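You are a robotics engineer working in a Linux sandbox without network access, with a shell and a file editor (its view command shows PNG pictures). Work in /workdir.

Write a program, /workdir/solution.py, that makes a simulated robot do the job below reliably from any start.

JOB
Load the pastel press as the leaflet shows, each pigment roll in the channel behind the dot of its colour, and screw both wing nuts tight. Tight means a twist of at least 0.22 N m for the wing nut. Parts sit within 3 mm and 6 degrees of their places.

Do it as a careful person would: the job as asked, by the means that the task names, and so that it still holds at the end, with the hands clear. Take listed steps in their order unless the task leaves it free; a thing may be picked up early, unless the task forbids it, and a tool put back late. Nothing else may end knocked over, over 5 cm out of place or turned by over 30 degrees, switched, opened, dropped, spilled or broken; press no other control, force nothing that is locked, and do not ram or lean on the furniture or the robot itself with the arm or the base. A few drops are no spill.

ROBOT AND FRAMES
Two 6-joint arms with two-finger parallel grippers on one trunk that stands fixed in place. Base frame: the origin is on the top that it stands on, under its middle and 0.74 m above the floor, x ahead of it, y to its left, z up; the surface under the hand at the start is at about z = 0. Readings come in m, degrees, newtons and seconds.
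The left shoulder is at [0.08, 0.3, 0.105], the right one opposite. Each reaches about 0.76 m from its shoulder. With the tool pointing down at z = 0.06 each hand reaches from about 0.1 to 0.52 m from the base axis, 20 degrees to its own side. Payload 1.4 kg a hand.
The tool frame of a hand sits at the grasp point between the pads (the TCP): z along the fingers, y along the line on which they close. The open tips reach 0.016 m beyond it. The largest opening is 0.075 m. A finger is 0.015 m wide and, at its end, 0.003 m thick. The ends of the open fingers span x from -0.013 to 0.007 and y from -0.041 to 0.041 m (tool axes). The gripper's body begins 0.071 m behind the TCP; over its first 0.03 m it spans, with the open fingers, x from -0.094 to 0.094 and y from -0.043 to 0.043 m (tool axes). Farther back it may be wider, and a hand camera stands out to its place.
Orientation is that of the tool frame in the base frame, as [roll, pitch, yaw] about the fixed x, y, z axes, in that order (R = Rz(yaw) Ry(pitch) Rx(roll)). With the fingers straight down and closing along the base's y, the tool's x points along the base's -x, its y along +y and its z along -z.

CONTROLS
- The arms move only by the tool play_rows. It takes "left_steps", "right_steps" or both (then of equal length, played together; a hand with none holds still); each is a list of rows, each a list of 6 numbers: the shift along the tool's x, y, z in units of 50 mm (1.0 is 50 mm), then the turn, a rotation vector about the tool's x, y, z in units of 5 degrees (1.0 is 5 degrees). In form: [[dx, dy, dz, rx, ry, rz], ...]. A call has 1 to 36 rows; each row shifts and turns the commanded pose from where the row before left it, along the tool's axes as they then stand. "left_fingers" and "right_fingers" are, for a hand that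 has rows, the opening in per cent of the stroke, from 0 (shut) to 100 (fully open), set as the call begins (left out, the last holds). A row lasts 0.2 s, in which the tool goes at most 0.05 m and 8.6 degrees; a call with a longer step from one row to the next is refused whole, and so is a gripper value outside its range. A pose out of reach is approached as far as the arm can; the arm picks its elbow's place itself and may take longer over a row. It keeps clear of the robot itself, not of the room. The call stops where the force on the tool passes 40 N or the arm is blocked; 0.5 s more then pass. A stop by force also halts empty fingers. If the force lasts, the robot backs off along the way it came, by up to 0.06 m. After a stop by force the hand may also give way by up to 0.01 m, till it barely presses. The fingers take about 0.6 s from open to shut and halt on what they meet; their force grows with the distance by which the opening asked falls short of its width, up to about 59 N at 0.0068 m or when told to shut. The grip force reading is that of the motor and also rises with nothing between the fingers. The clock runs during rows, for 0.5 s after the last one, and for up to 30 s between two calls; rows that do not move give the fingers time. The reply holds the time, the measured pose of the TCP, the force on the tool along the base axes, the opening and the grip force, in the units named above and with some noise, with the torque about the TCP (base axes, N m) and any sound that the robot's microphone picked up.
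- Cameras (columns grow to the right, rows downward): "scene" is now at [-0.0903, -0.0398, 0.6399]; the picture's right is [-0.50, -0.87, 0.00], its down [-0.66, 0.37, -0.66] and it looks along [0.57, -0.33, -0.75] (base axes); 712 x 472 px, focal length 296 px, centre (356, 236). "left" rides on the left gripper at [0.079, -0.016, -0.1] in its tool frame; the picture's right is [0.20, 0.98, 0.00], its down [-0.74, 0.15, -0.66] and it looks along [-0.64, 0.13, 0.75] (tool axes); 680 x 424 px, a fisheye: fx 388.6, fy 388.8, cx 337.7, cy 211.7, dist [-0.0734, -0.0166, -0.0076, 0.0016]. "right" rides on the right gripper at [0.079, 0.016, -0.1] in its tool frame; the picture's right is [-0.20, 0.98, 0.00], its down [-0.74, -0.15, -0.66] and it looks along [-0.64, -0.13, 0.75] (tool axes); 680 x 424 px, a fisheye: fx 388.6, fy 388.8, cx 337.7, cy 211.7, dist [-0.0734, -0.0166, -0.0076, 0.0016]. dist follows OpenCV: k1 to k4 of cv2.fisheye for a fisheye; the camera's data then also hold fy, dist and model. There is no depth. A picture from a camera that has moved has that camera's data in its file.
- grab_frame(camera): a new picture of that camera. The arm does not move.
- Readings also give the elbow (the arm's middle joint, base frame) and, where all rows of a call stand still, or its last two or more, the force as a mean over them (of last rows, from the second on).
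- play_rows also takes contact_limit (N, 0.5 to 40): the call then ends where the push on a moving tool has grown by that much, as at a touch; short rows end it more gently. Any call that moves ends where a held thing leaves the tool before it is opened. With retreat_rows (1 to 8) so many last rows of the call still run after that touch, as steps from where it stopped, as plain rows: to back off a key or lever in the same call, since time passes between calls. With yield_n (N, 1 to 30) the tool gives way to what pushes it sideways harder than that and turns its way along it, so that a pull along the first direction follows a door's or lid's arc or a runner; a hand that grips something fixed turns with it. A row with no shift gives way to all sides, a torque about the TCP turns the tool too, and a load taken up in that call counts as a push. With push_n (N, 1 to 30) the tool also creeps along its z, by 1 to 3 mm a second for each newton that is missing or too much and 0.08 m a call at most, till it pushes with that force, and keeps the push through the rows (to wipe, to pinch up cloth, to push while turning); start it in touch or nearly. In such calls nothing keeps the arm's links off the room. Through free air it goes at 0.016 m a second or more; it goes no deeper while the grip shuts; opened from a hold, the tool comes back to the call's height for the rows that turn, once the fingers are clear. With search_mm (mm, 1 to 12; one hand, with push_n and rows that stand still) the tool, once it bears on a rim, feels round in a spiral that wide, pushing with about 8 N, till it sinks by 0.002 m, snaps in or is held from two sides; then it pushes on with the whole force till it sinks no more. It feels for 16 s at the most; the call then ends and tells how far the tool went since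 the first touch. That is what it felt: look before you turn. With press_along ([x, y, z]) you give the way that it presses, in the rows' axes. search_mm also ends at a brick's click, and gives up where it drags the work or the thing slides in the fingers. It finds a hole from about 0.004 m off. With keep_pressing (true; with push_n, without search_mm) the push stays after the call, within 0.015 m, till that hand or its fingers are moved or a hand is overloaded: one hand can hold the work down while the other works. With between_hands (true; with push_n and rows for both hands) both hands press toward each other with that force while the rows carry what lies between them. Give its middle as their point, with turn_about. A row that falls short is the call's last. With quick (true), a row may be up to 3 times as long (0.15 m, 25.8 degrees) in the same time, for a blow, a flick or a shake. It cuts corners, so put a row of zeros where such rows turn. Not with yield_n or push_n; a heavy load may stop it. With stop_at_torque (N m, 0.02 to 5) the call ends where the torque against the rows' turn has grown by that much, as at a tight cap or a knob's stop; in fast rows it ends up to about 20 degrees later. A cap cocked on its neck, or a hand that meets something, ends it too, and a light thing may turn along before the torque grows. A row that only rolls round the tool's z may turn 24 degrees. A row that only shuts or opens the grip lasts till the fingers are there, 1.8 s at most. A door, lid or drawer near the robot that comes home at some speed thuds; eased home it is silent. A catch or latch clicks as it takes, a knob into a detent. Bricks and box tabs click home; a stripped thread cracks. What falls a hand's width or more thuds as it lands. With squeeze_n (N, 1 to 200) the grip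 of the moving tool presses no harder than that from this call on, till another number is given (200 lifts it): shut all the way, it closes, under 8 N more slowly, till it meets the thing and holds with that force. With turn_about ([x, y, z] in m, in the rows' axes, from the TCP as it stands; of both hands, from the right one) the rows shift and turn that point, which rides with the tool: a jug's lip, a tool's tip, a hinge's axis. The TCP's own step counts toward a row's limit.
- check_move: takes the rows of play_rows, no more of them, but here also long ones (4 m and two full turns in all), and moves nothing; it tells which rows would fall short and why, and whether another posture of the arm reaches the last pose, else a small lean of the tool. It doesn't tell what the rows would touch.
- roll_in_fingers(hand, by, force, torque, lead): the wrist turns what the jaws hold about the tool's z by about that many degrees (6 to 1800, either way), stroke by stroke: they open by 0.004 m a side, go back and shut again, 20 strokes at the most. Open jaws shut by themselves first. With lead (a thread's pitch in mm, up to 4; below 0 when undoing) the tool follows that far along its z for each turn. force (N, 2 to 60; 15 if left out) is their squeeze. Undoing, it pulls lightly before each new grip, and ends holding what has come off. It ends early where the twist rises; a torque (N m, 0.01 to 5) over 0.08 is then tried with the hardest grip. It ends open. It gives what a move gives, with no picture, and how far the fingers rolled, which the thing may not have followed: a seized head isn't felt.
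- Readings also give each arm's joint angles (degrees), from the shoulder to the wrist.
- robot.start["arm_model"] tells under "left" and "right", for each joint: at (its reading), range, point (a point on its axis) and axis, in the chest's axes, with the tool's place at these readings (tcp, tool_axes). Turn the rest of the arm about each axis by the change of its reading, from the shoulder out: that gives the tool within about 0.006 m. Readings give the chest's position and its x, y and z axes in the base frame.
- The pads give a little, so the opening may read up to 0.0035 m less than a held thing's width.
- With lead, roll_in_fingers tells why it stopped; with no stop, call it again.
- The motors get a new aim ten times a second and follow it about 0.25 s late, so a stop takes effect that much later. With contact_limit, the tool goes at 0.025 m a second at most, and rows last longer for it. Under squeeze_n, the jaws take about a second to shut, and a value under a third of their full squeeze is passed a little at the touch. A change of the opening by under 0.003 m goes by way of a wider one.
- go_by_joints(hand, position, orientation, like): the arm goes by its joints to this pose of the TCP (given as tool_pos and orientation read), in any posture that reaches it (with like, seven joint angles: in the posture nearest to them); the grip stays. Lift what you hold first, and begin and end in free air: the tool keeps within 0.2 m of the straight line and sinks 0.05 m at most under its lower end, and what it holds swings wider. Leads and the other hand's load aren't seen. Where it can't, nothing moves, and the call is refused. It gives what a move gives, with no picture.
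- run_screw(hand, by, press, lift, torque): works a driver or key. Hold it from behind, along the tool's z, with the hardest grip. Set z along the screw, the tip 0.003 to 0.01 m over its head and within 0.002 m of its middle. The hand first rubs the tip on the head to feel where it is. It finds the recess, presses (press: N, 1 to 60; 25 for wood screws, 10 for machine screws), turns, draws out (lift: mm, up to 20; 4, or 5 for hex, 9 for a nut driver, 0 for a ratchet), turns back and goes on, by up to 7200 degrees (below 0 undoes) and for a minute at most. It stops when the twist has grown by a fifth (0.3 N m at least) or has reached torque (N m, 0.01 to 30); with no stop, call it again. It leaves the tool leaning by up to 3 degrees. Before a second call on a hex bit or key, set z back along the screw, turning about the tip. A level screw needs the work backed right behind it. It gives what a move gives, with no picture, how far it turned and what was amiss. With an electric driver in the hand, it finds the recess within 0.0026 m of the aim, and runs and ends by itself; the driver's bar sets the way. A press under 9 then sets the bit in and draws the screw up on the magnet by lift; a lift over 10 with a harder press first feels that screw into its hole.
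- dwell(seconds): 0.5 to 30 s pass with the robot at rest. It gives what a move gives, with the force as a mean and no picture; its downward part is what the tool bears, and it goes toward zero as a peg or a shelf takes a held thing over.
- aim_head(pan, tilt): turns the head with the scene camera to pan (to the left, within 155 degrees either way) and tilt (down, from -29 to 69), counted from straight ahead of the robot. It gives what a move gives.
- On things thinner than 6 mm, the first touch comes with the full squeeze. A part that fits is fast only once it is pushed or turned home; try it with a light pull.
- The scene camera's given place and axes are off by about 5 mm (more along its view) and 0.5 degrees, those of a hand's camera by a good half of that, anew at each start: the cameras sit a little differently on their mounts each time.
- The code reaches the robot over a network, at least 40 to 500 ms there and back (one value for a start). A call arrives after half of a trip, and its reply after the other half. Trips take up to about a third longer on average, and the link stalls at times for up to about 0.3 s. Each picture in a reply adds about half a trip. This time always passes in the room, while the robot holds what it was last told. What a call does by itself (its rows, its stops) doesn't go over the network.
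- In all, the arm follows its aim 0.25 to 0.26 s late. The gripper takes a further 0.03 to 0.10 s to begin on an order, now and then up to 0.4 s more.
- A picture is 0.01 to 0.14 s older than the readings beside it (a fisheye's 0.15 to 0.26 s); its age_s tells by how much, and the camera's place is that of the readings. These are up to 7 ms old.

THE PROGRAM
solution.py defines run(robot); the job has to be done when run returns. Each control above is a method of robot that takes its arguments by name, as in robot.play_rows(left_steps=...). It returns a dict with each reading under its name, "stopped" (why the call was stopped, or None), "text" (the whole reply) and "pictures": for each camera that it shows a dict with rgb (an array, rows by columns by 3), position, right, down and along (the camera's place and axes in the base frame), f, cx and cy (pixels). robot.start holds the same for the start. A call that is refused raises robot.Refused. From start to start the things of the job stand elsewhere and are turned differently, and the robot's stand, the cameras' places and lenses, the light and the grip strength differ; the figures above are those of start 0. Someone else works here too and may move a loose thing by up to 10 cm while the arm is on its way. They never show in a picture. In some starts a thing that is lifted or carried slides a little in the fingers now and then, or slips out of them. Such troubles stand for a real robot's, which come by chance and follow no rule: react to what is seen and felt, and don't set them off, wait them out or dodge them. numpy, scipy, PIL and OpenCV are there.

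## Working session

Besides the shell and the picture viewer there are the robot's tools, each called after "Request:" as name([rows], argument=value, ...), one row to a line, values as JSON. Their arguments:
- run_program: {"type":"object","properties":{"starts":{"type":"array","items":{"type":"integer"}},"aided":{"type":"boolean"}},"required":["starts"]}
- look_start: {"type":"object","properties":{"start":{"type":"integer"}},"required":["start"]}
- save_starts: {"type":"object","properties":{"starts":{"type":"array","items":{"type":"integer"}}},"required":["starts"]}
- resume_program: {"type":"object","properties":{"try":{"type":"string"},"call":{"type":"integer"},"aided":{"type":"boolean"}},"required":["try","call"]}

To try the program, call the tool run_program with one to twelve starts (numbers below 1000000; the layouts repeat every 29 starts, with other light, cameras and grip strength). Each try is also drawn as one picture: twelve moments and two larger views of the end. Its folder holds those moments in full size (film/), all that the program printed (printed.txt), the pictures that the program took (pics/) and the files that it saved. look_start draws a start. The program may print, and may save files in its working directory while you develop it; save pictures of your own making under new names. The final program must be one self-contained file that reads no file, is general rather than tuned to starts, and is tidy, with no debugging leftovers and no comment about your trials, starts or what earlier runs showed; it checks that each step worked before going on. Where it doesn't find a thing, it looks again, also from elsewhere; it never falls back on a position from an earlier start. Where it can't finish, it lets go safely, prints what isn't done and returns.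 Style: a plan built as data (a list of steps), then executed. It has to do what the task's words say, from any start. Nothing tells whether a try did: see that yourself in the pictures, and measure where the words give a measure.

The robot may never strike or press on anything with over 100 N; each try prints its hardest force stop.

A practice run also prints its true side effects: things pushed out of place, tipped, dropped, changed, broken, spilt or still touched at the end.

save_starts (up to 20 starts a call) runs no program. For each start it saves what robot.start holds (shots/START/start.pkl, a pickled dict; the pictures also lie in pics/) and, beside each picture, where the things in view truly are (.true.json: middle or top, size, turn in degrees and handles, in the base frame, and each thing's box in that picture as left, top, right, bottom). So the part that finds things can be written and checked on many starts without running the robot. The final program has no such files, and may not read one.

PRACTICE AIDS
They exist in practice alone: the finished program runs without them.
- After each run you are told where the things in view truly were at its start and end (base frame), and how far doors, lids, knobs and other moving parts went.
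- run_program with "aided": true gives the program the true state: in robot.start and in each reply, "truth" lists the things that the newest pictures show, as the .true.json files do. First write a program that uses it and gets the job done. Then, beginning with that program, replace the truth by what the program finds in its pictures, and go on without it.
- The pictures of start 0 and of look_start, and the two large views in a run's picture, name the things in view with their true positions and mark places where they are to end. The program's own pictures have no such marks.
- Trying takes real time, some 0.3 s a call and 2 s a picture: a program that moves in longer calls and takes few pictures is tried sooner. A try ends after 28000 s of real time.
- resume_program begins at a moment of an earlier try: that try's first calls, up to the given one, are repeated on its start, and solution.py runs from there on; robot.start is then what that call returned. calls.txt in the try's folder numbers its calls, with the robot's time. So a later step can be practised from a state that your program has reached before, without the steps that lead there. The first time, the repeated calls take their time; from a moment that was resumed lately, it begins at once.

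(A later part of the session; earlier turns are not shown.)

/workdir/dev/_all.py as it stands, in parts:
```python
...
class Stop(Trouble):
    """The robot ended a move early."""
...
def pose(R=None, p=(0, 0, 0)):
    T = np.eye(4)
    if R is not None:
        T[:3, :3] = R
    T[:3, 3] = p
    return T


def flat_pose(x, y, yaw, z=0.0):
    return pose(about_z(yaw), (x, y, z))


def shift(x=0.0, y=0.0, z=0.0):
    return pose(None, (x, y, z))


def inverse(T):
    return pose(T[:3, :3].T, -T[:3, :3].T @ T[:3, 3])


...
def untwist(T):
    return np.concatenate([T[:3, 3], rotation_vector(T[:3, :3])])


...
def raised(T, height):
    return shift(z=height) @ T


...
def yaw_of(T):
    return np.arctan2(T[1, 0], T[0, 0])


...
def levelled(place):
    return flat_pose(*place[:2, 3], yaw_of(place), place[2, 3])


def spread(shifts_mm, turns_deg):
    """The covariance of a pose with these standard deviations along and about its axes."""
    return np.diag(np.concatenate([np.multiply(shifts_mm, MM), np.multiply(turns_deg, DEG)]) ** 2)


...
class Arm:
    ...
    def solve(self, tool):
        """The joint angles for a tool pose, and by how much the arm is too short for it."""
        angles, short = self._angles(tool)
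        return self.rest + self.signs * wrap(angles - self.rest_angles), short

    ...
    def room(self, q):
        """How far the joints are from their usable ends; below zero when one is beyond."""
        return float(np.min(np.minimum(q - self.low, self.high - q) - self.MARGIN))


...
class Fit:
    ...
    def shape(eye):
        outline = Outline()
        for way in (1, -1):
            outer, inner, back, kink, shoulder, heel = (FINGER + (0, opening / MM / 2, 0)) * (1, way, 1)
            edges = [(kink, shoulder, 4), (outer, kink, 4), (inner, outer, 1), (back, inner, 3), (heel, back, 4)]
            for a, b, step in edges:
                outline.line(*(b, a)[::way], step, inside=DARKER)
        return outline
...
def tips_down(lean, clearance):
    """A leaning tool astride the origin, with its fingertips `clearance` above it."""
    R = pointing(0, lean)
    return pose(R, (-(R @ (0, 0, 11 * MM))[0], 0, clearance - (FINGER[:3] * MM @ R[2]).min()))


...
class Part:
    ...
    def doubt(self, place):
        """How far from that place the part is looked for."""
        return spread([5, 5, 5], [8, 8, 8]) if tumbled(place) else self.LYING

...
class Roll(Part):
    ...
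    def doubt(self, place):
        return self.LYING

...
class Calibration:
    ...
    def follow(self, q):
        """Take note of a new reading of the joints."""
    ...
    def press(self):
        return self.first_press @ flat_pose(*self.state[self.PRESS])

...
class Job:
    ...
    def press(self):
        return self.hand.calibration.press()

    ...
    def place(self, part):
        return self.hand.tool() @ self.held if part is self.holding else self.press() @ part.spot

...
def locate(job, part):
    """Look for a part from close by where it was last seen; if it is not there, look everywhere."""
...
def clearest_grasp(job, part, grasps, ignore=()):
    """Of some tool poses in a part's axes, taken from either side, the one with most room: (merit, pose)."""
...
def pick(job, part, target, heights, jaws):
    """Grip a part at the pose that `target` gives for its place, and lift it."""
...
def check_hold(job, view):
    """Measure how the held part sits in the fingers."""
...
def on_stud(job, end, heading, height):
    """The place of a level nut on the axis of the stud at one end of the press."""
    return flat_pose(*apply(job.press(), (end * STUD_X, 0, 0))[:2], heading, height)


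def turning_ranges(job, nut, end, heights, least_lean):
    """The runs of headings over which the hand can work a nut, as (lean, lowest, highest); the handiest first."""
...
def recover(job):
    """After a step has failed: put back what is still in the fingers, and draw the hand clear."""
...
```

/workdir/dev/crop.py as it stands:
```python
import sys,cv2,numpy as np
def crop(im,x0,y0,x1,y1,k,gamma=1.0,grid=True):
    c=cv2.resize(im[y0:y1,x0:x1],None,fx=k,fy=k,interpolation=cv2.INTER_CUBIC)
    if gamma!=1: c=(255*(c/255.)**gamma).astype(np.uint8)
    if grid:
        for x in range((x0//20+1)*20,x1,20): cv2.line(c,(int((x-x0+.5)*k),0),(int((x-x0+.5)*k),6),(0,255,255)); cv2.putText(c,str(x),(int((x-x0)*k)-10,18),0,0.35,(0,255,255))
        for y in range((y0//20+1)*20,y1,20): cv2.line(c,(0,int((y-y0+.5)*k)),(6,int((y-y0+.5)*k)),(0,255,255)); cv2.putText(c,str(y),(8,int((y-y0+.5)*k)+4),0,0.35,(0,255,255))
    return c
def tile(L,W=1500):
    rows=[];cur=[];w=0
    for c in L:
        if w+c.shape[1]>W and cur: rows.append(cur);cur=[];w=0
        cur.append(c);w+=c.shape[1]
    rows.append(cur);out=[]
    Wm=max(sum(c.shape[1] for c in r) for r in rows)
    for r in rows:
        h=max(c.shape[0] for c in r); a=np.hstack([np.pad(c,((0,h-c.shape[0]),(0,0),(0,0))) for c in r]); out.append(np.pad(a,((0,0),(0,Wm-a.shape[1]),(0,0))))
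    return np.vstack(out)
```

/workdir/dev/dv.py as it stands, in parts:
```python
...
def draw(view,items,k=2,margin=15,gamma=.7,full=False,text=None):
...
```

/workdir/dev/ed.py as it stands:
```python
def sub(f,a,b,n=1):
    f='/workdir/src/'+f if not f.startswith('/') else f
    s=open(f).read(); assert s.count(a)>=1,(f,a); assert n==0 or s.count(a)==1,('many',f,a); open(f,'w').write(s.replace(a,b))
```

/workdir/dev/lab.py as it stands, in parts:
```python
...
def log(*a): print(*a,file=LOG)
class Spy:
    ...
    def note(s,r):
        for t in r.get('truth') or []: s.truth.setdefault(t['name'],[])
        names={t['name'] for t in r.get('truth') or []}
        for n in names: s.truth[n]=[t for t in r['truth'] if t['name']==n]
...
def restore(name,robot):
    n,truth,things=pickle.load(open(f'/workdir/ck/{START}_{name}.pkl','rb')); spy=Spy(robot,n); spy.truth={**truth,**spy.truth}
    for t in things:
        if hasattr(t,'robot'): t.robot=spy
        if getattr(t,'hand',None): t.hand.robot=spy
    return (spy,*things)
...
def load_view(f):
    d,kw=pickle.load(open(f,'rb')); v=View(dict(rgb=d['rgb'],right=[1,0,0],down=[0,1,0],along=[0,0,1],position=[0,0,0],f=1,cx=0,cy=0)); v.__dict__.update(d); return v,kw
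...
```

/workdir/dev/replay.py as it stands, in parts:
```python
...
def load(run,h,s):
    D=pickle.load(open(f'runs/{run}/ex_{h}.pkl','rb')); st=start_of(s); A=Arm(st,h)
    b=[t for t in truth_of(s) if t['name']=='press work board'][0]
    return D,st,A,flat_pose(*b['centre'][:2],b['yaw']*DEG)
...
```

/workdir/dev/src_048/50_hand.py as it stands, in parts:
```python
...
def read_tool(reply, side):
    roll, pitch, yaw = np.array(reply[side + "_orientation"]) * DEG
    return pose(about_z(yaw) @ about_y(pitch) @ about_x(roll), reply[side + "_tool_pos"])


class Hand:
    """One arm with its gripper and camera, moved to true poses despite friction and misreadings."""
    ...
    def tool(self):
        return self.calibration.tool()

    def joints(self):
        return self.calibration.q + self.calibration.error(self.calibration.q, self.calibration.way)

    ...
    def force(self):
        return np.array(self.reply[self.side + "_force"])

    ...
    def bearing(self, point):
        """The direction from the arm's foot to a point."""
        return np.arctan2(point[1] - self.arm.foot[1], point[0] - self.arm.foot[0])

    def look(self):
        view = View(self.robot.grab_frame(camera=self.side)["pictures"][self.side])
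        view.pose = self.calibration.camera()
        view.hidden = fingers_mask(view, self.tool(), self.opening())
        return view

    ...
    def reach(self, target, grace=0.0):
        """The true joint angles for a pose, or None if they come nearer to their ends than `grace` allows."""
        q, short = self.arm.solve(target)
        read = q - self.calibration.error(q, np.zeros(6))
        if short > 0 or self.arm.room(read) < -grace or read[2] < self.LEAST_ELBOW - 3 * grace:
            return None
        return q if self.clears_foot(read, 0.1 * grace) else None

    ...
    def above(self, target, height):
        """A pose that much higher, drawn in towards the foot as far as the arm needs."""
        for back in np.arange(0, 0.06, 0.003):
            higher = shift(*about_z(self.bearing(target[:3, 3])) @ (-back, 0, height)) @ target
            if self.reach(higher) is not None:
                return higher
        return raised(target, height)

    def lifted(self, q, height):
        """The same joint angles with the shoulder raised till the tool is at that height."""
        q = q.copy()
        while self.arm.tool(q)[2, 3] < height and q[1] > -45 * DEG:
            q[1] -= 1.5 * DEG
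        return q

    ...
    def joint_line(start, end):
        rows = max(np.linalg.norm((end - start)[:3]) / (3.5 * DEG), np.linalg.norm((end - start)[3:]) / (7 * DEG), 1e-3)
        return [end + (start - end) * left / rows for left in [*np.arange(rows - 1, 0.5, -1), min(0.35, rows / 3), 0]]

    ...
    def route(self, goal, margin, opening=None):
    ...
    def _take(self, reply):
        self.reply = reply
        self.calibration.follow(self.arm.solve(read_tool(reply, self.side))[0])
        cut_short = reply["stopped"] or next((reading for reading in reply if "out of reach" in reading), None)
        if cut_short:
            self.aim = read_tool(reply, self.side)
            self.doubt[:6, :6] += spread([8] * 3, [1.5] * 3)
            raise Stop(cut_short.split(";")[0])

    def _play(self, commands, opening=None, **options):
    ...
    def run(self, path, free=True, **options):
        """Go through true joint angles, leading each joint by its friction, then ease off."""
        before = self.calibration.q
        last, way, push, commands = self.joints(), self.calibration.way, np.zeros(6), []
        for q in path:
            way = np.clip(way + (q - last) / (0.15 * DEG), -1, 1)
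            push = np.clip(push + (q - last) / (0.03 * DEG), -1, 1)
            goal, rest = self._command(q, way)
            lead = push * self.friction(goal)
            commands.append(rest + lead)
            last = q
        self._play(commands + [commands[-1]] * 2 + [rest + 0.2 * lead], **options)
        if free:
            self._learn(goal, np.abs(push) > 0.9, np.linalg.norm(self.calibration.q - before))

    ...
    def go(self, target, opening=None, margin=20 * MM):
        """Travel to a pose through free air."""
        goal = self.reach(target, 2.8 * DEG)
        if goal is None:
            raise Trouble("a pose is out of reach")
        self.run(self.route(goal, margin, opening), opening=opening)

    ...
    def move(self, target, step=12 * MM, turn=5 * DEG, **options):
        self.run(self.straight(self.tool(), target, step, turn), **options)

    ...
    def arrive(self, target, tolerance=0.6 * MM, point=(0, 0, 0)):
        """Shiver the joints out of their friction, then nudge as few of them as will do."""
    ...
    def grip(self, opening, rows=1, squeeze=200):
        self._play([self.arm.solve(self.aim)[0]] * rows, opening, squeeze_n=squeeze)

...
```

```bash
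cd /workdir; cat > /tmp/e2.py <<'EOF'
from ed import sub
sub('50_hand.py','''        self.reply = reply
        self.calibration.follow(self.arm.solve(read_tool(reply, self.side))[0])
        cut_short = reply["stopped"] or next((reading for reading in reply if "out of reach" in reading), None)
        if cut_short:
            self.aim = read_tool(reply, self.side)
            self.doubt[:6, :6] += spread([8] * 3, [1.5] * 3)
            raise Stop(cut_short.split(";")[0])
''','''        """Follow a reply. After a move that ended early, the command starts afresh from the measured pose."""
        side, self.reply = self.side, reply
        self.calibration.follow(self.arm.solve(read_tool(reply, side))[0])
        short = next((reading for reading in reply if "out of reach" in reading), None)
        if short:
            with suppress(self.robot.Refused):
                self.robot.go_by_joints(hand=side, position=reply[side + "_tool_pos"],
                                        orientation=reply[side + "_orientation"], like=reply[side + "_joint angles"])
        if short or reply["stopped"]:
            self.aim = read_tool(reply, side)
            self.doubt[:6, :6] += spread([8] * 3, [1.5] * 3)
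            raise Stop((short or reply["stopped"]).split(";")[0])
''')
EOF
PYTHONPATH=dev python /tmp/e2.py; cat > solution.py <<'EOF'
import sys; sys.path.insert(0,'/workdir/dev')
from lab import *
take=Hand._take
def _take(s,r):
    aim=s.arm.solve(s.aim)[0]
    try: take(s,r)
    finally: log('      q',s.robot.n,'t',r['time_s'],'aim',(aim/DEG).round(1),'meas-aim',((s.calibration.q-aim)/DEG).round(1))
Hand._take=_take
@guarded
def run(robot):
    robot,job=restore('s11',robot); hand=job.hand
    hand.run(hand.route(hand.lifted(hand.joints(),.2),.015))
    for k in range(3):
        q=hand.joints(); q[1:]=np.array([10,75,[80,60,80][k],90,0])*DEG; hand.run(hand.joint_line(hand.joints(),q))
        hand.aim=hand.arm.tool(hand.arm.solve(hand.aim)[0]-np.array([0,0,0,[8,0,12][k],0,0])*DEG)
        q[3]=84*DEG
        try: hand.run(hand.joint_line(hand.joints(),q),free=False)
        except Stop as e: log('stop',e)
        hand.grip(OPEN,2); q[3]=70*DEG; hand.run(hand.joint_line(hand.joints(),q),free=False)
EOF
```

```text
(no output)
```

Request:
resume_program(try="048_start267", call=196, aided=true)

```text
start 267: the program ran to its end; ended at 520 s after 14 calls; force stops 0; side effects: none; picture: runs/050_start267/film.png
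truly, at the start (base frame, m): lower mould middle [0.767, -0.455, 0.019], turned -83.0 degrees; steel-backed upper mould middle [0.552, -0.519, 0.02], turned 159.0 degrees; blue pigment roll middle [0.242, -0.168, 0.026], turned 135.0 degrees; yellow pigment roll middle [0.203, -0.129, 0.026], turned 135.0 degrees; red pigment roll middle [0.281, -0.207, 0.026], turned 135.0 degrees; wing nut middle [0.351, -0.115, 0.023], turned 135.0 degrees; wing nut middle [0.29, -0.035, 0.023], turned -29.0 degrees; press bed middle [0.455, -0.323, 0.042], turned 135.0 degrees; press work board middle [0.45, -0.327, 0.011], turned 135.0 degrees; leaflet middle [0.242, -0.561, 0.133], turned 138.0 degrees
truly, at the end (base frame, m): lower mould middle [0.45, -0.328, 0.033], turned -45.0 degrees; steel-backed upper mould middle [0.45, -0.328, 0.052], turned 135.0 degrees; wing nut middle [0.351, -0.115, 0.023], turned 135.0 degrees; wing nut middle [0.29, -0.035, 0.023], turned -29.0 degrees; press bed middle [0.455, -0.323, 0.042], turned 135.0 degrees; press work board middle [0.45, -0.327, 0.011], turned 135.0 degrees; leaflet middle [0.228, -0.58, 0.133], turned 143.0 degrees
```

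```bash
cd /workdir; cut -c1-170 runs/050_start267/log.txt; tail -20 runs/050_start267/calls.txt
```

```text
      q 197 t 495.3 aim [  1.3  -7.6  98.2  50.3 108.9  46.6] meas-aim [ 0.   0.4 -0.8  0.6 -0.   0. ]
      q 198 t 498.5 aim [ 1.4 10.4 73.8 76.4 90.5  2.4] meas-aim [-0.1 -0.1 -0.4  0.6  0.3  0.1]
      q 199 t 500.5 aim [ 1.4 10.1 74.  80.5 90.5  2.4] meas-aim [ 0.  -0.6  1.1  5.2  0.1 -0. ]
      q 200 t 501.8 aim [ 1.4 10.1 74.  80.5 90.5  2.4] meas-aim [-0.  -0.5  1.1  5.3  0.  -0.1]
      q 201 t 504.0 aim [ 1.3 10.4 73.7 66.2 90.7  2.6] meas-aim [-0.1 -0.5  0.9  7.   0.  -0.1]
      q 202 t 506.1 aim [ 1.2 10.4 73.7 56.1 90.5  2.6] meas-aim [-0.2 -0.5  0.7  7.   0.  -0.1]
      q 203 t 508.3 aim [ 1.3 10.4 73.8 80.5 90.7  2.5] meas-aim [-0.2 -0.3  1.1  4.1  0.2 -0.1]
      q 204 t 509.5 aim [ 1.3 10.4 73.8 80.5 90.7  2.5] meas-aim [-0.2 -0.3  1.1  4.1  0.2 -0.1]
      q 205 t 511.8 aim [ 1.3 10.4 73.7 66.2 90.5  2.6] meas-aim [-0.1 -0.3  1.7  4.1  0.1 -0. ]
      q 206 t 513.8 aim [ 1.2 10.4 73.8 76.5 90.6  2.4] meas-aim [-0.1 -0.3  1.7  4.   0.1  0.1]
   SHORT 207 row 2 (row 2: joint 4 at its end (1 is at the shoulder); short by 0.03 m and 8.0 degrees)
      q 208 t 515.1 aim [ 1.3 10.4 73.8 80.2 90.5  2.6] meas-aim [-0.1 -0.3  1.9  5.6  0.3 -0.2]
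stop right hand out of reach, approached as far as the arm can
      q 209 t 517.3 aim [ 1.2 10.1 75.7 85.8 90.7  2.3] meas-aim [ 0.1 -0.   0.  -0.3  0.1  0.1]
      q 210 t 519.8 aim [ 1.2 10.4 73.7 66.2 90.5  2.6] meas-aim [-0.2  0.2  0.   0.1 -0.1  0. ]
191 481.0 s play_rows
192 481.3 s grab_frame
193 485.1 s play_rows
194 488.4 s play_rows
195 492.0 s play_rows
196 492.3 s grab_frame
197 495.3 s play_rows
198 498.5 s play_rows
199 500.5 s play_rows
200 501.8 s play_rows
201 504.0 s play_rows
202 506.1 s play_rows
203 508.3 s play_rows
204 509.5 s play_rows
205 511.8 s play_rows
206 513.8 s play_rows
207 515.1 s play_rows
208 516.1 s go_by_joints
209 517.3 s play_rows
210 519.8 s play_rows
```

```bash
cd /workdir; grep -n "LEAFLET\|\"sheet\"\|SHEET_BOX" src/*.py | cut -c1-200; grep -n "SHEET_\|def on_leaflet" src/30_shapes.py src/35_scene.py | head
```

```text
src/37_parts.py:27:                  if abs(room.gap(np.array([(*point, radius)]), ("sheet", "mast"))) < 5 * MM]
src/60_job.py:3:LEAFLET, STUDS = ("sheet", "stand"), (("stud", -1), ("stud", 1))
src/60_job.py:4:SHEET_BOX = np.array([(-210, 0, -6), (210, SHEET_HEIGHT, 0)])
src/60_job.py:5:LEAFLET_PLAY = 37 * MM   # the leaflet is pushed no more once its middle has moved this far
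src/60_job.py:44:        return max(0.0, LEAFLET_PLAY - np.linalg.norm(apply(self.leaflet, middle) - apply(self.first_leaflet, middle)))
src/60_job.py:80:            self.room.put("sheet", self.sheet(), *SHEET_BOX)
src/60_job.py:100:        view.blocks.append((self.sheet(), SHEET_BOX[0] * MM, SHEET_BOX[1] * MM))
src/60_job.py:211:        return job.room.gap_to(LEAFLET, links)
src/60_job.py:221:        room = min(hand.gap(line[0], 0), *(hand.gap(target, 0, LEAFLET) for target in line[:5]))
src/60_job.py:229:        if gap() > 10 * MM or not job.leaflet_play() or hand.gap(target, 0, LEAFLET) < 3 * MM:
src/70_moulds.py:23:        if all(hand.gap(raised(seat, rise) @ grasp, OPEN, LEAFLET + (mould.name,)) > 0
src/70_moulds.py:31:    return hand.gap(target, OPEN, (mould.name,)) > -give_way and hand.gap(target, OPEN, LEAFLET + (mould.name,)) > 0
src/70_moulds.py:53:                if (hand.grasp_gap(place @ grasp, OPEN, LEAFLET + (mould.name,)) > least_gap
src/70_moulds.py:129:        room = hand.grasp_gap(hook_pose(hand, place, hook, axes, 7 * MM), 0, LEAFLET) / MM
src/75_rolls.py:46:        free_merit, free_grasp = clearest_grasp(job, roll, ROLL_GRASPS, LEAFLET)
src/30_shapes.py:17:SHEET_HEIGHT, SHEET_SLANT = 305, 60 * DEG        # the leaflet, in mm up from its foot
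src/35_scene.py:17:def on_leaflet(x, up):
src/35_scene.py:20:    return np.stack([x, up * np.cos(SHEET_SLANT), up * np.sin(SHEET_SLANT)], -1).reshape(-1, 3)
src/35_scene.py:24:    outline, corners = Outline(), on_leaflet([-210, 210, 210, -210], [0, 0, SHEET_HEIGHT, SHEET_HEIGHT])
src/35_scene.py:84:    across, up = np.linspace(-185, 185, 8), np.linspace(25, SHEET_HEIGHT - 25, 6)
src/35_scene.py:85:    inner, outer = (np.vstack([on_leaflet(across, -way), on_leaflet(across, SHEET_HEIGHT + way),
```

```bash
cd /workdir; grep -v -E "fix|swept|  turn|stroke|on stud" runs/048_start265/log.txt | awk '/STEP 12/,/STEP 13/' | cut -c1-170 | head -90; grep -B6 "did not close" runs/048_start265/log.txt | cut -c1-150
```

```text
STEP 12 screw the near wing nut tight cpu 48
318 track second wing nut share 0.91 n 76 by=[ 1.3  4.7  3.4 -0.3 -0.4  0.5] true=[-0.7  0.2  0.4]
318 nut plan merit=10.344 lean=30. span=180.
320 track second wing nut share 0.87 n 62 by=[-1.1 -0.8  1.3 -0.3  0.3 -0.4] true=[ 0.5  0.  -0.9]
322 track second wing nut share 0.86 n 58 by=[-0.3  0.   0.2 -0.1 -0.1 -0.1] true=[ 0.7 -0.2 -1.1]
326 at second wing nut miss=[-0.3  0.  -0.3  0.1 -0.3  0.1]
327 gripped opening=16.9
329 held second wing nut share 0.82 n 40 by=[ 0.3 -0.   0.2  0.1 -0.2  0.2] true=[ 0.9  1.2 -1.9]
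   STOP 330 stopped in row 20 (right hand): the held thing left the tool; the commanded pose is now the measured one
330 TROUBLE why=screw the near wing nut tight: stopped in row 20 (right hand): the held thing left the tool @ fit_nut>start_nut>go>run>_play>_take
333 track second wing nut share 0.00 n 67 by=[0. 0. 0. 0. 0. 0.] true=[-9.4 24.2  0.5]
333 found second wing nut share 0.89 n 63 true=[-0.4  0.5  1.5]
335 track second wing nut share 0.84 n 65 by=[ 0.6  0.5 -0.3  0.1  0.1  1.3] true=[-0.8 -0.2  1.8]
335 nut plan merit=-17.294 lean=55. span=160.
335 stand up merit=4.5 tilt=10.048 lean=45. last=35. swing=0. spot_xy=[ 0.373 -0.095]
337 track second wing nut share 0.73 n 55 by=[-1.9  0.5  1.2 -0.  -0.3  0.2] true=[1.1 0.3 0.6]
339 track second wing nut share 0.62 n 50 by=[-0.3 -1.4  0.4  0.1 -0.1  0.6] true=[0.7 1.8 0.1]
339 TROUBLE why=screw the near wing nut tight: the second wing nut is not where it was seen @ fit_nut>start_nut>stand_up>pick>close_in
342 track second wing nut share 0.89 n 63 by=[ 0.9 -0.7  0.1  0.1  0.2 -1.5] true=[-0.1  0.5  0.5]
342 nut plan merit=-12.367 lean=45. span=170.
342 stand up merit=4.5 tilt=14.947 lean=40. last=25. swing=0. spot_xy=[ 0.373 -0.095]
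344 track second wing nut share 0.88 n 85 by=[-1.   0.6 -0.1  0.5 -0.6  0.1] true=[1.2 0.6 0.5]
346 track second wing nut share 0.77 n 70 by=[-0.2 -0.2 -0.2  0.  -0.   0.5] true=[1.3 1.  0.7]
349 at second wing nut miss=[-0.2 -0.7  0.   0.1 -0.1  0.1]
350 gripped opening=40.5
353 tipped nut
357 track second wing nut share 0.93 n 78 by=[ 0.1 -0.2 -1.5  0.3  0.1  0.2] true=[-0.9  0.2  2. ]
357 nut plan merit=10.279 lean=30. span=180.
359 track second wing nut share 0.86 n 61 by=[ 0.4 -1.3  1.9 -0.7  0.4 -1.2] true=[-0.2  1.3  0.2]
361 track second wing nut share 0.77 n 60 by=[-0.6  0.1  0.3 -0.  -0.1  0.3] true=[ 0.1  0.7 -0.1]
365 at second wing nut miss=[-0.2  0.4 -0.8 -0.2 -0.1  0.3]
366 gripped opening=16.5
368 held second wing nut share 0.92 n 42 by=[-0.1 -0.  -0.1  0.1  0.2  0.7] true=[ 0.9  0.7 -0.3]
370 held second wing nut share 0.90 n 41 by=[ 0.  -0.  -0.1  0.   0.1  0. ] true=[ 0.6 -1.3  1.6]
372 held second wing nut share 0.90 n 41 by=[ 0.1 -0.  -0.   0.  -0.1 -0.1] true=[ 0.1 -0.9  1. ]
374 nut down now=[ 0.6  0.1 -1.2 -0.2 -0.2  0.1] F=[2.  0.3 5.1]
376 held second wing nut share 0.89 n 41 by=[-0.  -0.  -0.  -0.  -0.1  0. ] true=[ 0.4 -1.   1.1]
378 nut down now=[ 0.1 -0.7 -1.  -0.4 -0.2 -0. ] F=[2.2 0.1 6. ]
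380 held second wing nut share 0.92 n 41 by=[ 0.  -0.  -0.   0.   0.   0.1] true=[ 0.6 -1.7  1.6]
385 nut down now=[ 1.5  0.3 -1.3 -0.  -0.  -0.1] F=[ 1.5 -0.2  5.8]
387 held second wing nut share 0.90 n 41 by=[ 0.1 -0.   0.  -0.   0.   0.1] true=[ 0.3 -1.3  0.7]
392 nut down now=[-1.  -0.4 -1.4 -0.4 -0.1 -0.2] F=[ 2.8 -0.4  7. ]
394 held second wing nut share 0.90 n 42 by=[ 0.1 -0.   0.  -0.  -0.  -0. ] true=[ 1.1 -2.3  1.9]
398 nut down now=[ 0.9  0.7 -1.4 -0.6 -0.1 -0. ] F=[ 0.8 -1.   4.8]
400 held second wing nut share 0.92 n 42 by=[-0. -0. -0.  0. -0.  0.] true=[ 1.1 -1.   1.3]
403 nut down now=[ 1.2 -1.1 -1.3 -0.6 -0.2 -0. ] F=[2.  0.  5.9]
405 held second wing nut share 0.91 n 41 by=[-0.  -0.  -0.  -0.  -0.1  0.1] true=[ 0.7 -1.4  1.3]
408 nut down now=[ 3.7 -0.3 -1.5 -0.6 -0.1 -0. ] F=[ 2.8 -0.3  6. ]
410 held second wing nut share 0.87 n 42 by=[ 0. -0.  0. -0. -0. -0.] true=[ 1.2 -1.9  1.4]
414 nut down now=[-2.  -0.2 -1.6 -0.4 -0.4 -0.4] F=[0.4 0.6 3.6]
415 TROUBLE why=screw the near wing nut tight: the second wing nut does not go onto its stud @ fit_nut>start_nut
421 track second wing nut share 0.93 n 79 by=[ 1.   0.9 -2.6  0.6 -0.1  0.5] true=[-0.2  0.5  2. ]
421 nut plan merit=10.297 lean=30. span=180.
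423 track second wing nut share 0.87 n 61 by=[-1.2 -1.3  2.4 -0.7  0.3 -1. ] true=[ 1.4  0.2 -0.4]
425 track second wing nut share 0.80 n 57 by=[ 0.   0.3  0.1  0.  -0.  -0.4] true=[ 1.1  0.  -0.5]
428 at second wing nut miss=[-0.3 -0.1 -0.7  0.1 -0.  -0.7]
429 gripped opening=16.5
431 held second wing nut share 0.88 n 44 by=[ 0.2  0.  -0.2 -0.  -0.1  0.9] true=[ 0.7  0.6 -0.7]
433 held second wing nut share 0.90 n 44 by=[ 0.1 -0.  -0.1  0.   0.2  0.1] true=[ 0.6 -0.1  0.5]
435 held second wing nut share 0.87 n 44 by=[ 0.1 -0.  -0.1  0.   0.1 -0. ] true=[ 0.2 -0.5  1.2]
440 nut down now=[ 0.3  1.3 -1.1 -0.3 -0.1 -0.2] F=[ 1.1 -0.4  5.2]
442 held second wing nut share 0.90 n 43 by=[ 0.1 -0.  -0.   0.   0.2  0. ] true=[ 0.7 -1.2  1.6]
447 nut down now=[ 1.4 -0.2 -1.4 -0.4 -0.5 -0.2] F=[1.2 0.7 4.7]
449 held second wing nut share 0.92 n 43 by=[ 0. -0. -0.  0.  0.  0.] true=[ 0.9 -1.9  1.8]
452 nut down now=[ 2.   0.7 -1.5 -0.2 -0.1  0. ] F=[ 2.1 -0.1  5.8]
454 held second wing nut share 0.90 n 43 by=[ 0. -0. -0. -0. -0.  0.] true=[ 0.9 -1.8  1.6]
458 nut down now=[ 0.7  1.4 -1.4  0.1 -0.5 -0.4] F=[2.  0.5 4.8]
460 held second wing nut share 0.90 n 43 by=[ 0. -0.  0. -0.  0.  0.] true=[ 0.7 -0.9  0.7]
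464 nut down now=[ 0.7  2.6 -1.2 -0.3 -0.4 -0.2] F=[0.9 0.3 4.6]
466 held second wing nut share 0.91 n 43 by=[ 0. -0. -0. -0. -0.  0.] true=[ 1.2 -1.9  1.7]
471 nut down now=[ 0.2 -0.8 -1.3 -0.3 -0.2  0. ] F=[ 1.3 -0.4  5.4]
473 held second wing nut share 0.90 n 44 by=[ 0.  -0.  -0.   0.  -0.1  0.1] true=[ 1.  -1.2  1. ]
475 nut down now=[ 2.6 -0.2 -1.1 -0.6 -0.1 -0.1] F=[ 2.8 -0.3  6.2]
477 held second wing nut share 0.91 n 44 by=[ 0.1 -0.  -0.  -0.  -0.1 -0.1] true=[ 0.9 -2.4  1.5]
482 nut down now=[-1.5 -0.4 -1.3 -0.3 -0.5 -0.2] F=[ 1.1 -0.5  3.8]
483 TROUBLE why=screw the near wing nut tight: the second wing nut does not go onto its stud @ fit_nut>start_nut
489 track second wing nut share 0.94 n 79 by=[ 0.1  1.1 -3.5  0.6  0.   0.6] true=[-0.6 -0.8  2. ]
489 nut plan merit=10.306 lean=30. span=180.
491 track second wing nut share 0.83 n 61 by=[-1.  -1.2  2.4 -0.5  0.4 -1.5] true=[ 0.8 -1.  -0.4]
493 track second wing nut share 0.79 n 60 by=[-0.4 -0.1 -0.   0.1 -0.1  0.5] true=[ 1.2 -1.2 -0.4]
495 at second wing nut miss=[-0.3  0.3 -0.2  0.1 -0.  -0.2]
496 gripped opening=16.8
498 held second wing nut share 0.94 n 43 by=[ 2.3 -0.1 -0.2  0.5 -0.3  0.6] true=[-0.2  0.8 -0.5]
500 held second wing nut share 0.88 n 41 by=[ 0.1  0.  -0.1 -0.   0.1 -0. ] true=[ 0.9 -2.   1. ]
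502 held second wing nut share 0.90 n 43 by=[-0.  -0.   0.1 -0.  -0.2 -0.2] true=[ 0.6 -2.6  1.6]
504 nut down now=[ 0.4  1.3 -1.5 -0.1 -0.2 -0.1] F=[0.8 0.5 4.6]
506 held second wing nut share 0.90 n 43 by=[ 0.   0.  -0.  -0.  -0.1  0. ] true=[ 1.2 -2.6  1.8]
508 nut down now=[ 1.7  1.1 -1.5 -0.2 -0.6 -0.1] F=[ 2.2 -0.1  5.4]
510 held second wing nut share 0.93 n 43 by=[-0. -0.  0. -0. -0.  0.] true=[ 0.9 -3.   1.5]
514 nut down now=[ 2.7  0.6 -1.4 -0.4 -0.4  0. ] F=[ 0.6 -0.6  5. ]
110 track yellow roll share 0.81 n 72 by=[-1.6 -1.6  3.9 -8.  -0.   2.5] true=[ 2.8 -3.  -3.1]
112   fix share 0.00 n 0 by=[0. 0. 0. 0. 0. 0.]
112 track yellow roll share 0.75 n 70 by=[ 1.5 -1.9  1.7  2.8 -0.  -1.7] true=[ 3.6 -1.9 -2.9]
114 at yellow roll miss=[-0.2  0.5  0.6 -0.2  0.1  0.1]
115 gripped opening=50.
116 gripped opening=50.
116 TROUBLE why=lay the first roll: the fingers did not close on the yellow roll @ lay_roll>pick
```

```bash
cd /workdir; grep -E "fix|nut down|TROUBLE" runs/048_start265/log.txt | awk '$1>366 && $1<640' | cut -c1-120 | awk 'NR<14 || NR>48' | head -60; ls runs/048_start265/dbg | awk -F'held' '$1>=370 && $1<=560 && NF>1' | tr '\n' ' '; for d in runs/048_* runs/046_*; do echo -n "$d: "; grep -E "nut down|STEP 12" $d/log.txt | awk '/STEP/{printf "| ";next}{printf "."}'; echo; done; cat dev/dbg.py
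```

```text
370   fix share 0.84 n 155 by=[ 0.9  1.6  0.5  0.1 -0.3 -0.4]
372   fix share 0.78 n 177 by=[-1.4  0.4  0.3 -0.2  0.  -0.4]
374 nut down now=[ 0.6  0.1 -1.2 -0.2 -0.2  0.1] F=[2.  0.3 5.1]
376   fix share 0.81 n 173 by=[-0.2  1.3  0.2  0.  -0.1 -0.3]
378 nut down now=[ 0.1 -0.7 -1.  -0.4 -0.2 -0. ] F=[2.2 0.1 6. ]
380   fix share 0.78 n 180 by=[-0.3  0.   0.6 -0.2  0.  -0.2]
385 nut down now=[ 1.5  0.3 -1.3 -0.  -0.  -0.1] F=[ 1.5 -0.2  5.8]
387   fix share 0.81 n 161 by=[-0.9  0.8  0.2 -0.1 -0.  -0.4]
392 nut down now=[-1.  -0.4 -1.4 -0.4 -0.1 -0.2] F=[ 2.8 -0.4  7. ]
394   fix share 0.81 n 176 by=[ 0.5  0.6  0.3 -0.1 -0.1 -0.2]
398 nut down now=[ 0.9  0.7 -1.4 -0.6 -0.1 -0. ] F=[ 0.8 -1.   4.8]
400   fix share 0.81 n 175 by=[-0.5  0.6  0.1 -0.1 -0.1 -0.3]
403 nut down now=[ 1.2 -1.1 -1.3 -0.6 -0.2 -0. ] F=[2.  0.  5.9]
514 nut down now=[ 2.7  0.6 -1.4 -0.4 -0.4  0. ] F=[ 0.6 -0.6  5. ]
516   fix share 0.84 n 179 by=[-0.2  0.1  0.3 -0.1 -0.  -0.1]
519 nut down now=[-0.6 -0.5 -1.7 -0.9 -0.1  0.1] F=[0.7 0.5 4.1]
521   fix share 0.80 n 173 by=[ 0.  -0.1  0.4 -0.1 -0.  -0.1]
526 nut down now=[ 0.9  2.4 -2.1 -0.3 -0.2 -0. ] F=[-1.2 -0.4  3.8]
528   fix share 0.77 n 178 by=[-0.2  0.6  0.1 -0.  -0.  -0.2]
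533 nut down now=[ 1.2 -1.7 -1.6 -0.5 -0.3 -0.2] F=[ 1.7 -0.2  5.4]
535   fix share 0.78 n 175 by=[ 0.2  0.6  0.1 -0.  -0.1 -0.2]
540 nut down now=[ 4.1  0.6 -1.5 -0.1 -0.5 -0.1] F=[-0.3 -0.9  3.6]
542   fix share 0.80 n 175 by=[-0.7  0.2  0.5 -0.1  0.  -0.2]
547 nut down now=[ 0.1  2.2 -1.8  0.1 -0.5 -0.2] F=[ 1.6 -1.   4.8]
548 TROUBLE why=screw the near wing nut tight: the second wing nut does not go onto its stud @ fit_nut>start_nut
554   fix share 0.72 n 337 by=[ 1.1 -0.3 -0.6 -0.1 -0.2 -0.2]
556   fix share 0.73 n 203 by=[ 0.5 -0.4  0.1 -0.1 -0.1  0. ]
558   fix share 0.73 n 154 by=[ 0.2  0.5  0.1 -0.  -0.1 -0.1]
567   fix share 0.83 n 160 by=[-0.4  0.9  0.4  0.  -0.1 -0.4]
569   fix share 0.77 n 175 by=[-1.   0.5  0.5 -0.1  0.  -0.3]
572 nut down now=[ 0.7 -0.9 -0.9 -0.4 -0.5 -0.3] F=[2.6 0.  5.1]
574   fix share 0.80 n 173 by=[ 0.3  0.8  0.1  0.  -0.1 -0.2]
578 nut down now=[ 0.5 -0.7 -1.1 -0.3 -0.3 -0.2] F=[2.3 0.6 6. ]
580   fix share 0.82 n 171 by=[ 0.4  0.5  0.1 -0.1 -0.1 -0.2]
585 nut down now=[ 1.4 -1.  -5.5 -0.2  0.  -0.2] F=[1.8 0.7 1.5]
590   fix share 0.87 n 120 by=[-0.6  0.4  0.6 -0.1 -0.  -0.3]
596   fix share 0.86 n 133 by=[ 0.1  1.7  0.1  0.1 -0.2 -0.4]
602   fix share 0.85 n 131 by=[ 0.2  1.4  0.4  0.1 -0.1 -0.3]
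608   fix share 0.88 n 131 by=[-0.   1.6  0.3  0.1 -0.1 -0.3]
614   fix share 0.84 n 132 by=[ 0.3  0.5  0.2  0.  -0.1 -0.2]
620   fix share 0.87 n 119 by=[-0.4  0.1  0.3 -0.1 -0.  -0.2]
626   fix share 0.84 n 137 by=[ 0.2  1.3  0.5  0.  -0.1 -0.3]
633   fix share 0.87 n 128 by=[ 0.   0.9  0.1  0.  -0.1 -0.3]
0370held_second_wing_nut.jpg 0372held_second_wing_nut.jpg 0376held_second_wing_nut.jpg 0380held_second_wing_nut.jpg 0387held_second_wing_nut.jpg 0394held_second_wing_nut.jpg 0400held_second_wing_nut.jpg 0405held_second_wing_nut.jpg 0410held_second_wing_nut.jpg 0431held_second_wing_nut.jpg 0433held_second_wing_nut.jpg 0435held_second_wing_nut.jpg 0442held_second_wing_nut.jpg 0449held_second_wing_nut.jpg 0454held_second_wing_nut.jpg 0460held_second_wing_nut.jpg 0466held_second_wing_nut.jpg 0473held_second_wing_nut.jpg 0477held_second_wing_nut.jpg 0498held_second_wing_nut.jpg 0500held_second_wing_nut.jpg 0502held_second_wing_nut.jpg 0506held_second_wing_nut.jpg 0510held_second_wing_nut.jpg 0516held_second_wing_nut.jpg 0521held_second_wing_nut.jpg 0528held_second_wing_nut.jpg 0535held_second_wing_nut.jpg 0542held_second_wing_nut.jpg runs/048_start261: .| .
runs/048_start262: ..| .
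runs/048_start263: ...| .
runs/048_start264: .| .
runs/048_start265: .| ...........................
runs/048_start267: ..| .
runs/048_start268: .| .
runs/048_start271: ..| ..
runs/048_start272: ..| .
runs/048_start273: .| .
runs/048_start275: ..........| .
runs/048_start276: ....| .
runs/046_start237: .| .
runs/046_start238: .
runs/046_start241: ...| .
runs/046_start243: ..| .
runs/046_start245: .| .
runs/046_start247: 
runs/046_start248: .| .
runs/046_start251: .| ..
runs/046_start254: .| .
runs/046_start256: .| ..
runs/046_start257: .| .
runs/046_start260: .....| .
import sys,glob,cv2,numpy as np
sys.path.insert(0,'/workdir/dev')
from crop import tile
# dbg.py glob scale [x0 y0 x1 y1 in original px]
fs=sum([sorted(glob.glob(g)) for g in sys.argv[1].split(',')],[]); k=float(sys.argv[2]); L=[]
for f in fs:
    im=cv2.imread(f); s=im.shape[1]/680
    if len(sys.argv)>3: x0,y0,x1,y1=[int(float(a)*s) for a in sys.argv[3:7]]; im=im[y0:y1,x0:x1]
    im=cv2.resize(im,None,fx=k/s,fy=k/s,interpolation=cv2.INTER_AREA if k<s else cv2.INTER_CUBIC); cv2.putText(im,f.split('start')[-1].replace('/dbg','').replace('/pics','')[:-4],(3,im.shape[0]-5),0,.45,(0,255,255),1); L.append(im)
cv2.imwrite('/workdir/v/a.png',tile(L,1900))
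```

```bash
cd /workdir; cat > /tmp/e3.py <<'EOF'
from ed import sub
sub('50_hand.py','''        if short > 0 or self.arm.room(read) < -grace or read[2]''','''        if short > 0 or min(self.arm.room(read), self.arm.room(q) + DEG) < -grace or read[2]''')
sub('50_hand.py','''        for q in path:
            way =''','''        for q in np.clip(path, self.arm.low + DEG, self.arm.high - DEG):
            way =''')
EOF
PYTHONPATH=dev python /tmp/e3.py; grep CHECKPOINT runs/048_start265/log.txt | tail -5; cat > solution.py <<'EOF'
import sys; sys.path.insert(0,'/workdir/dev')
from lab import *
def sync(hand):
    r=hand.reply; s=hand.side
    hand._take(hand.robot.go_by_joints(hand=s,position=r[s+'_tool_pos'],orientation=r[s+'_orientation'],like=r[s+'_joint angles'])); hand.aim=read_tool(r,s)
@guarded
def run(robot):
    robot,job=restore('s12',robot); hand=job.hand; nut=job.nuts[1]
    end=-int(np.sign(np.cos(yaw_of(job.press()) - job.hand.bearing(job.press()[:3, 3]))))
    locate(job,nut)
    ranges = turning_ranges(job, nut, end, (STUD_TOP - 8 * MM, STUD_TOP + 15 * MM), -10)
    options = [(*clearest_grasp(job, nut, [tips_down(lean, 2 * MM)]), low, high) for lean, low, high in ranges]
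    merit, grasp, low, high = max(options, key=lambda option: min(option[0], 5 * MM))
    flip = flat_pose(0, 0, np.pi * (grasp[0, 0] > 0)); job.note(nut, job.place(nut) @ flip); grasp = flip @ grasp
    for _ in range(3):
        try:
            pick(job, nut, lambda place: levelled(place) @ grasp, (45 * MM, 22 * MM), nut.JAWS); check_hold(job, hand.look())
            def at(heading, height, aside=(0, 0)): return on_stud(job, end, heading, STUD_TOP + height) @ shift(*aside) @ inverse(job.held)
            hand.go(hand.above(at(high, 0), 25 * MM), margin=15 * MM); break
        except Trouble as e: log('retry',e); recover(job); locate(job,nut); job.note(nut, job.place(nut) @ flip)
    check_hold(job, job.look())
    def now(): return (untwist(inverse(on_stud(job, end, high, STUD_TOP)) @ job.place(nut))[:3]/MM).round(1)
    def sunk(): return job.place(nut)[2, 3] < STUD_TOP - 3.2 * MM
    for method in ('builtin','circles','circles6'):
      for aside in np.array([(2.5,0),(-2.5,0),(0,2.5),(0,-2.5),(3,3),(-3,-3)])*MM:
        hand.move(at(high, 12 * MM), 4 * MM); check_hold(job, job.look())
        hand.arrive(at(high, 3 * MM, aside), 0.5 * MM, job.held[:3, 3])
        depth=-6*MM if method=='circles6' else -10*MM
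        hand.move(at(high, depth, aside), 1.5 * MM, free=False); line=f'RES {method} {aside/MM} {now()}'
        if not sunk():
          if method=='builtin':
            r=robot.play_rows(right_steps=[[0]*6]*3,push_n=6,search_mm=5,press_along=[float(x) for x in hand.tool()[:3,:3].T@-UP])
            log('  keys',{k:v for k,v in r.items() if k not in('truth','pictures','text') and not re.match('(left|right)_|chest|head',k)})
            try: hand._take(r)
            except Stop as e: log('stop',e)
            line+=f' -> {now()} F{hand.force()}'
          else:
            for radius in (3,5,7,9):
                turns=np.arange(1,13)*30*DEG
                hand.run([hand.arm.solve(at(high,depth,aside+radius*MM*np.array([np.cos(a),np.sin(a)])))[0] for a in turns],free=False)
                line+=f' r{radius}{now()}'
                if sunk(): break
        log(line,'SUNK' if sunk() else 'no')
        if method=='builtin':
            hand.aim=read_tool(hand.reply,'right'); hand.move(raised(hand.tool(),35*MM),4*MM,free=False); sync(hand); hand.doubt[:6,:6]+=spread([2]*3,[.4]*3)
        else: hand.move(at(high, 12 * MM), 3 * MM, free=False)
EOF
```

```text
CHECKPOINT s11 215
CHECKPOINT s12 316
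CHECKPOINT s13 667
CHECKPOINT s14 681
CHECKPOINT s15 688
```

Request:
resume_program(try="048_start265", call=316, aided=true)

```text
start 265: the program ran to its end; ended at 1502 s after 201 calls; force stops 0; side effects: press nut0 is still touched; picture: runs/051_start265/film.png
truly, at the start (base frame, m): lower mould middle [0.634, -0.453, 0.019], turned 49.0 degrees; steel-backed upper mould middle [0.605, -0.188, 0.019], turned -165.0 degrees; blue pigment roll middle [0.242, -0.098, 0.026], turned 135.0 degrees; yellow pigment roll middle [0.203, -0.059, 0.026], turned 135.0 degrees; red pigment roll middle [0.281, -0.136, 0.026], turned 135.0 degrees; wing nut middle [0.351, -0.045, 0.023], turned 135.0 degrees; wing nut middle [0.291, 0.016, 0.023], turned 135.0 degrees; press bed middle [0.455, -0.252, 0.042], turned 135.0 degrees; press work board middle [0.45, -0.257, 0.011], turned 135.0 degrees; leaflet middle [0.289, -0.535, 0.133], turned 122.0 degrees
truly, at the end (base frame, m): lower mould middle [0.45, -0.256, 0.033], turned -45.0 degrees; steel-backed upper mould middle [0.45, -0.256, 0.052], turned 134.0 degrees; wing nut middle [0.403, -0.212, 0.102], turned -75.0 degrees; wing nut middle [0.498, -0.304, 0.074], turned 5.0 degrees; press bed middle [0.455, -0.252, 0.042], turned 135.0 degrees; press work board middle [0.45, -0.256, 0.011], turned 135.0 degrees; leaflet middle [0.261, -0.56, 0.133], turned 131.0 degrees
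```

```bash
cd /workdir; grep -v -E "fix|held|track" runs/051_start265/log.txt | cut -c1-330
```

```text
325 at second wing nut miss=[-0.6  0.1 -0.3 -0.4 -0.3  0.1]
326 gripped opening=16.7
332 found second wing nut share 0.92 n 63 true=[-0.1  0.6  1.3]
retry a pose is out of reach
346 at second wing nut miss=[-1.  -1.  -0.9 -0.1  0.3 -0.2]
347 gripped opening=16.7
RES builtin [2.5 0. ] [ 2.1 -0.6 -5.3] SUNK
   text 367 the right tool went since the first touch: [-0.0048, 0.0046, -0.0002]
  keys {'stopped': None, 'time_s': 1039.2, "right joints allow a turn about the tool's z of": [220.0, -20.0], 'the right tool went since the first touch': [-0.0048, 0.0046, -0.0002]}
RES builtin [-2.5  0. ] [-3.5 -1.4 -1.2] -> [ 3.4  1.3 -2. ] F[-3.4 -2.2  6.6] no
   text 377 the right tool went since the first touch: [-0.0013, 0.0031, -0.0004]
  keys {'stopped': None, 'time_s': 1076.9, "right joints allow a turn about the tool's z of": [220.0, -20.0], 'the right tool went since the first touch': [-0.0013, 0.0031, -0.0004]}
RES builtin [0.  2.5] [-0.6  1.9 -1.2] -> [ 3.7  2.  -1.9] F[-2.  -2.   6.3] no
   text 385 the right tool went since the first touch: [-0.0009, 0.0021, -0.005]
  keys {'stopped': None, 'time_s': 1111.7, "right joints allow a turn about the tool's z of": [220.0, -20.0], 'the right tool went since the first touch': [-0.0009, 0.0021, -0.005]}
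RES builtin [ 0.  -2.5] [ 1.4 -1.1 -1.4] -> [ 3.3 -1.  -6.7] F[-3.6 -3.2  4.3] SUNK
   text 393 the right tool went since the first touch: [-0.003, 0.004, -0.0004]
  keys {'stopped': None, 'time_s': 1146.4, "right joints allow a turn about the tool's z of": [220.0, -20.0], 'the right tool went since the first touch': [-0.003, 0.004, -0.0004]}
RES builtin [3. 3.] [ 3.5  4.  -1.6] -> [ 8.4  5.8 -2.5] F[ 0.  -2.3  7. ] no
   text 401 the right tool went since the first touch: [-0.0017, 0.0052, -0.0048]
  keys {'stopped': None, 'time_s': 1181.6, "right joints allow a turn about the tool's z of": [220.0, -20.0], 'the right tool went since the first touch': [-0.0017, 0.0052, -0.0048]}
RES builtin [-3. -3.] [-2.9 -1.8 -1. ] -> [ 3.3 -1.4 -6.6] F[-2.8 -3.7  5.5] SUNK
RES circles [2.5 0. ] [ 2.1 -1.3 -5.8] SUNK
RES circles [-2.5  0. ] [-2.8 -0.3 -1.4] r3[-1.2 -0.8 -1.2] r5[ 2.8 -1.1 -5.6] SUNK
RES circles [0.  2.5] [ 0.5  3.3 -1.4] r3[ 3.   2.  -1.7] r5[ 2.7 -0.4 -6. ] SUNK
RES circles [ 0.  -2.5] [ 0.1 -1.1 -0.7] r3[ 3.2 -0.7 -5.7] SUNK
RES circles [3. 3.] [ 3.9  4.  -1.7] r3[ 5.6  3.1 -1.5] r5[ 7.4  0.1 -1.5] r7[ 3.5 -1.1 -6.3] SUNK
RES circles [-3. -3.] [-1.8 -2.  -1.8] r3[-0.4 -1.6 -1.5] r5[ 1.2 -3.7 -1.4] r7[ 1.8 -7.4 -1.4] r9[ 4.5 -7.8 -1.1] no
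RES circles6 [2.5 0. ] [ 2.7  0.9 -0.8] r3[ 3.2 -0.4 -5.5] SUNK
RES circles6 [-2.5  0. ] [-2.3  1.2 -1.1] r3[ 0.3 -0.6 -1. ] r5[ 1.1 -2.4 -0.9] r7[ 4.  -4.3 -0.9] r9[ 7.5 -2.7 -1.1] no
RES circles6 [0.  2.5] [ 0.6  3.7 -1.6] r3[ 1.3  1.6 -1.7] r5[ 2.8 -0.5 -5.8] SUNK
RES circles6 [ 0.  -2.5] [ 0.7 -1.2 -1.5] r3[ 2.  -3.  -1.5] r5[ 3.3 -0.8 -5.9] SUNK
RES circles6 [3. 3.] [ 3.5  4.1 -1.4] r3[ 5.   2.7 -1.6] r5[ 4.6 -0.5 -1.7] r7[ 7.5 -1.2 -1.4] r9[13.   0.9 -1.4] no
RES circles6 [-3. -3.] [-2.8 -2.8 -1.1] r3[-1.  -3.8 -1.4] r5[ 1.1 -5.8 -1.1] r7[ 5.2 -4.8 -1. ] r9[  0.5 -11.5  -2. ] no
```

```bash
cd /workdir; cat > /tmp/b.py <<'EOF'
import sys; sys.path.insert(0,'/workdir/dev')
from lab import *
n,truth,(job,)=pickle.load(open('/workdir/ck/265_s12.pkl','rb')); L=[]
for n in (370,376,590):
    v,kw=load_view(f'/workdir/runs/048_start265/views/{n:04d}.pkl')
    im=draw(v,[(job.loaded_outline,kw['press']),(nut_outline,kw['items'][0])],k=3,full=True,gamma=.7)
    L.append(im[150:1100,600:1550] if n!=370 else cv2.resize(im,None,fx=.75,fy=.75)[:950])
cv2.imwrite('/workdir/v/a.png',np.vstack([np.pad(L[0],((0,0),(0,1900-L[0].shape[1]),(0,0))),np.hstack(L[1:])]))
EOF
python /tmp/b.py
```

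```text
(no output)
```

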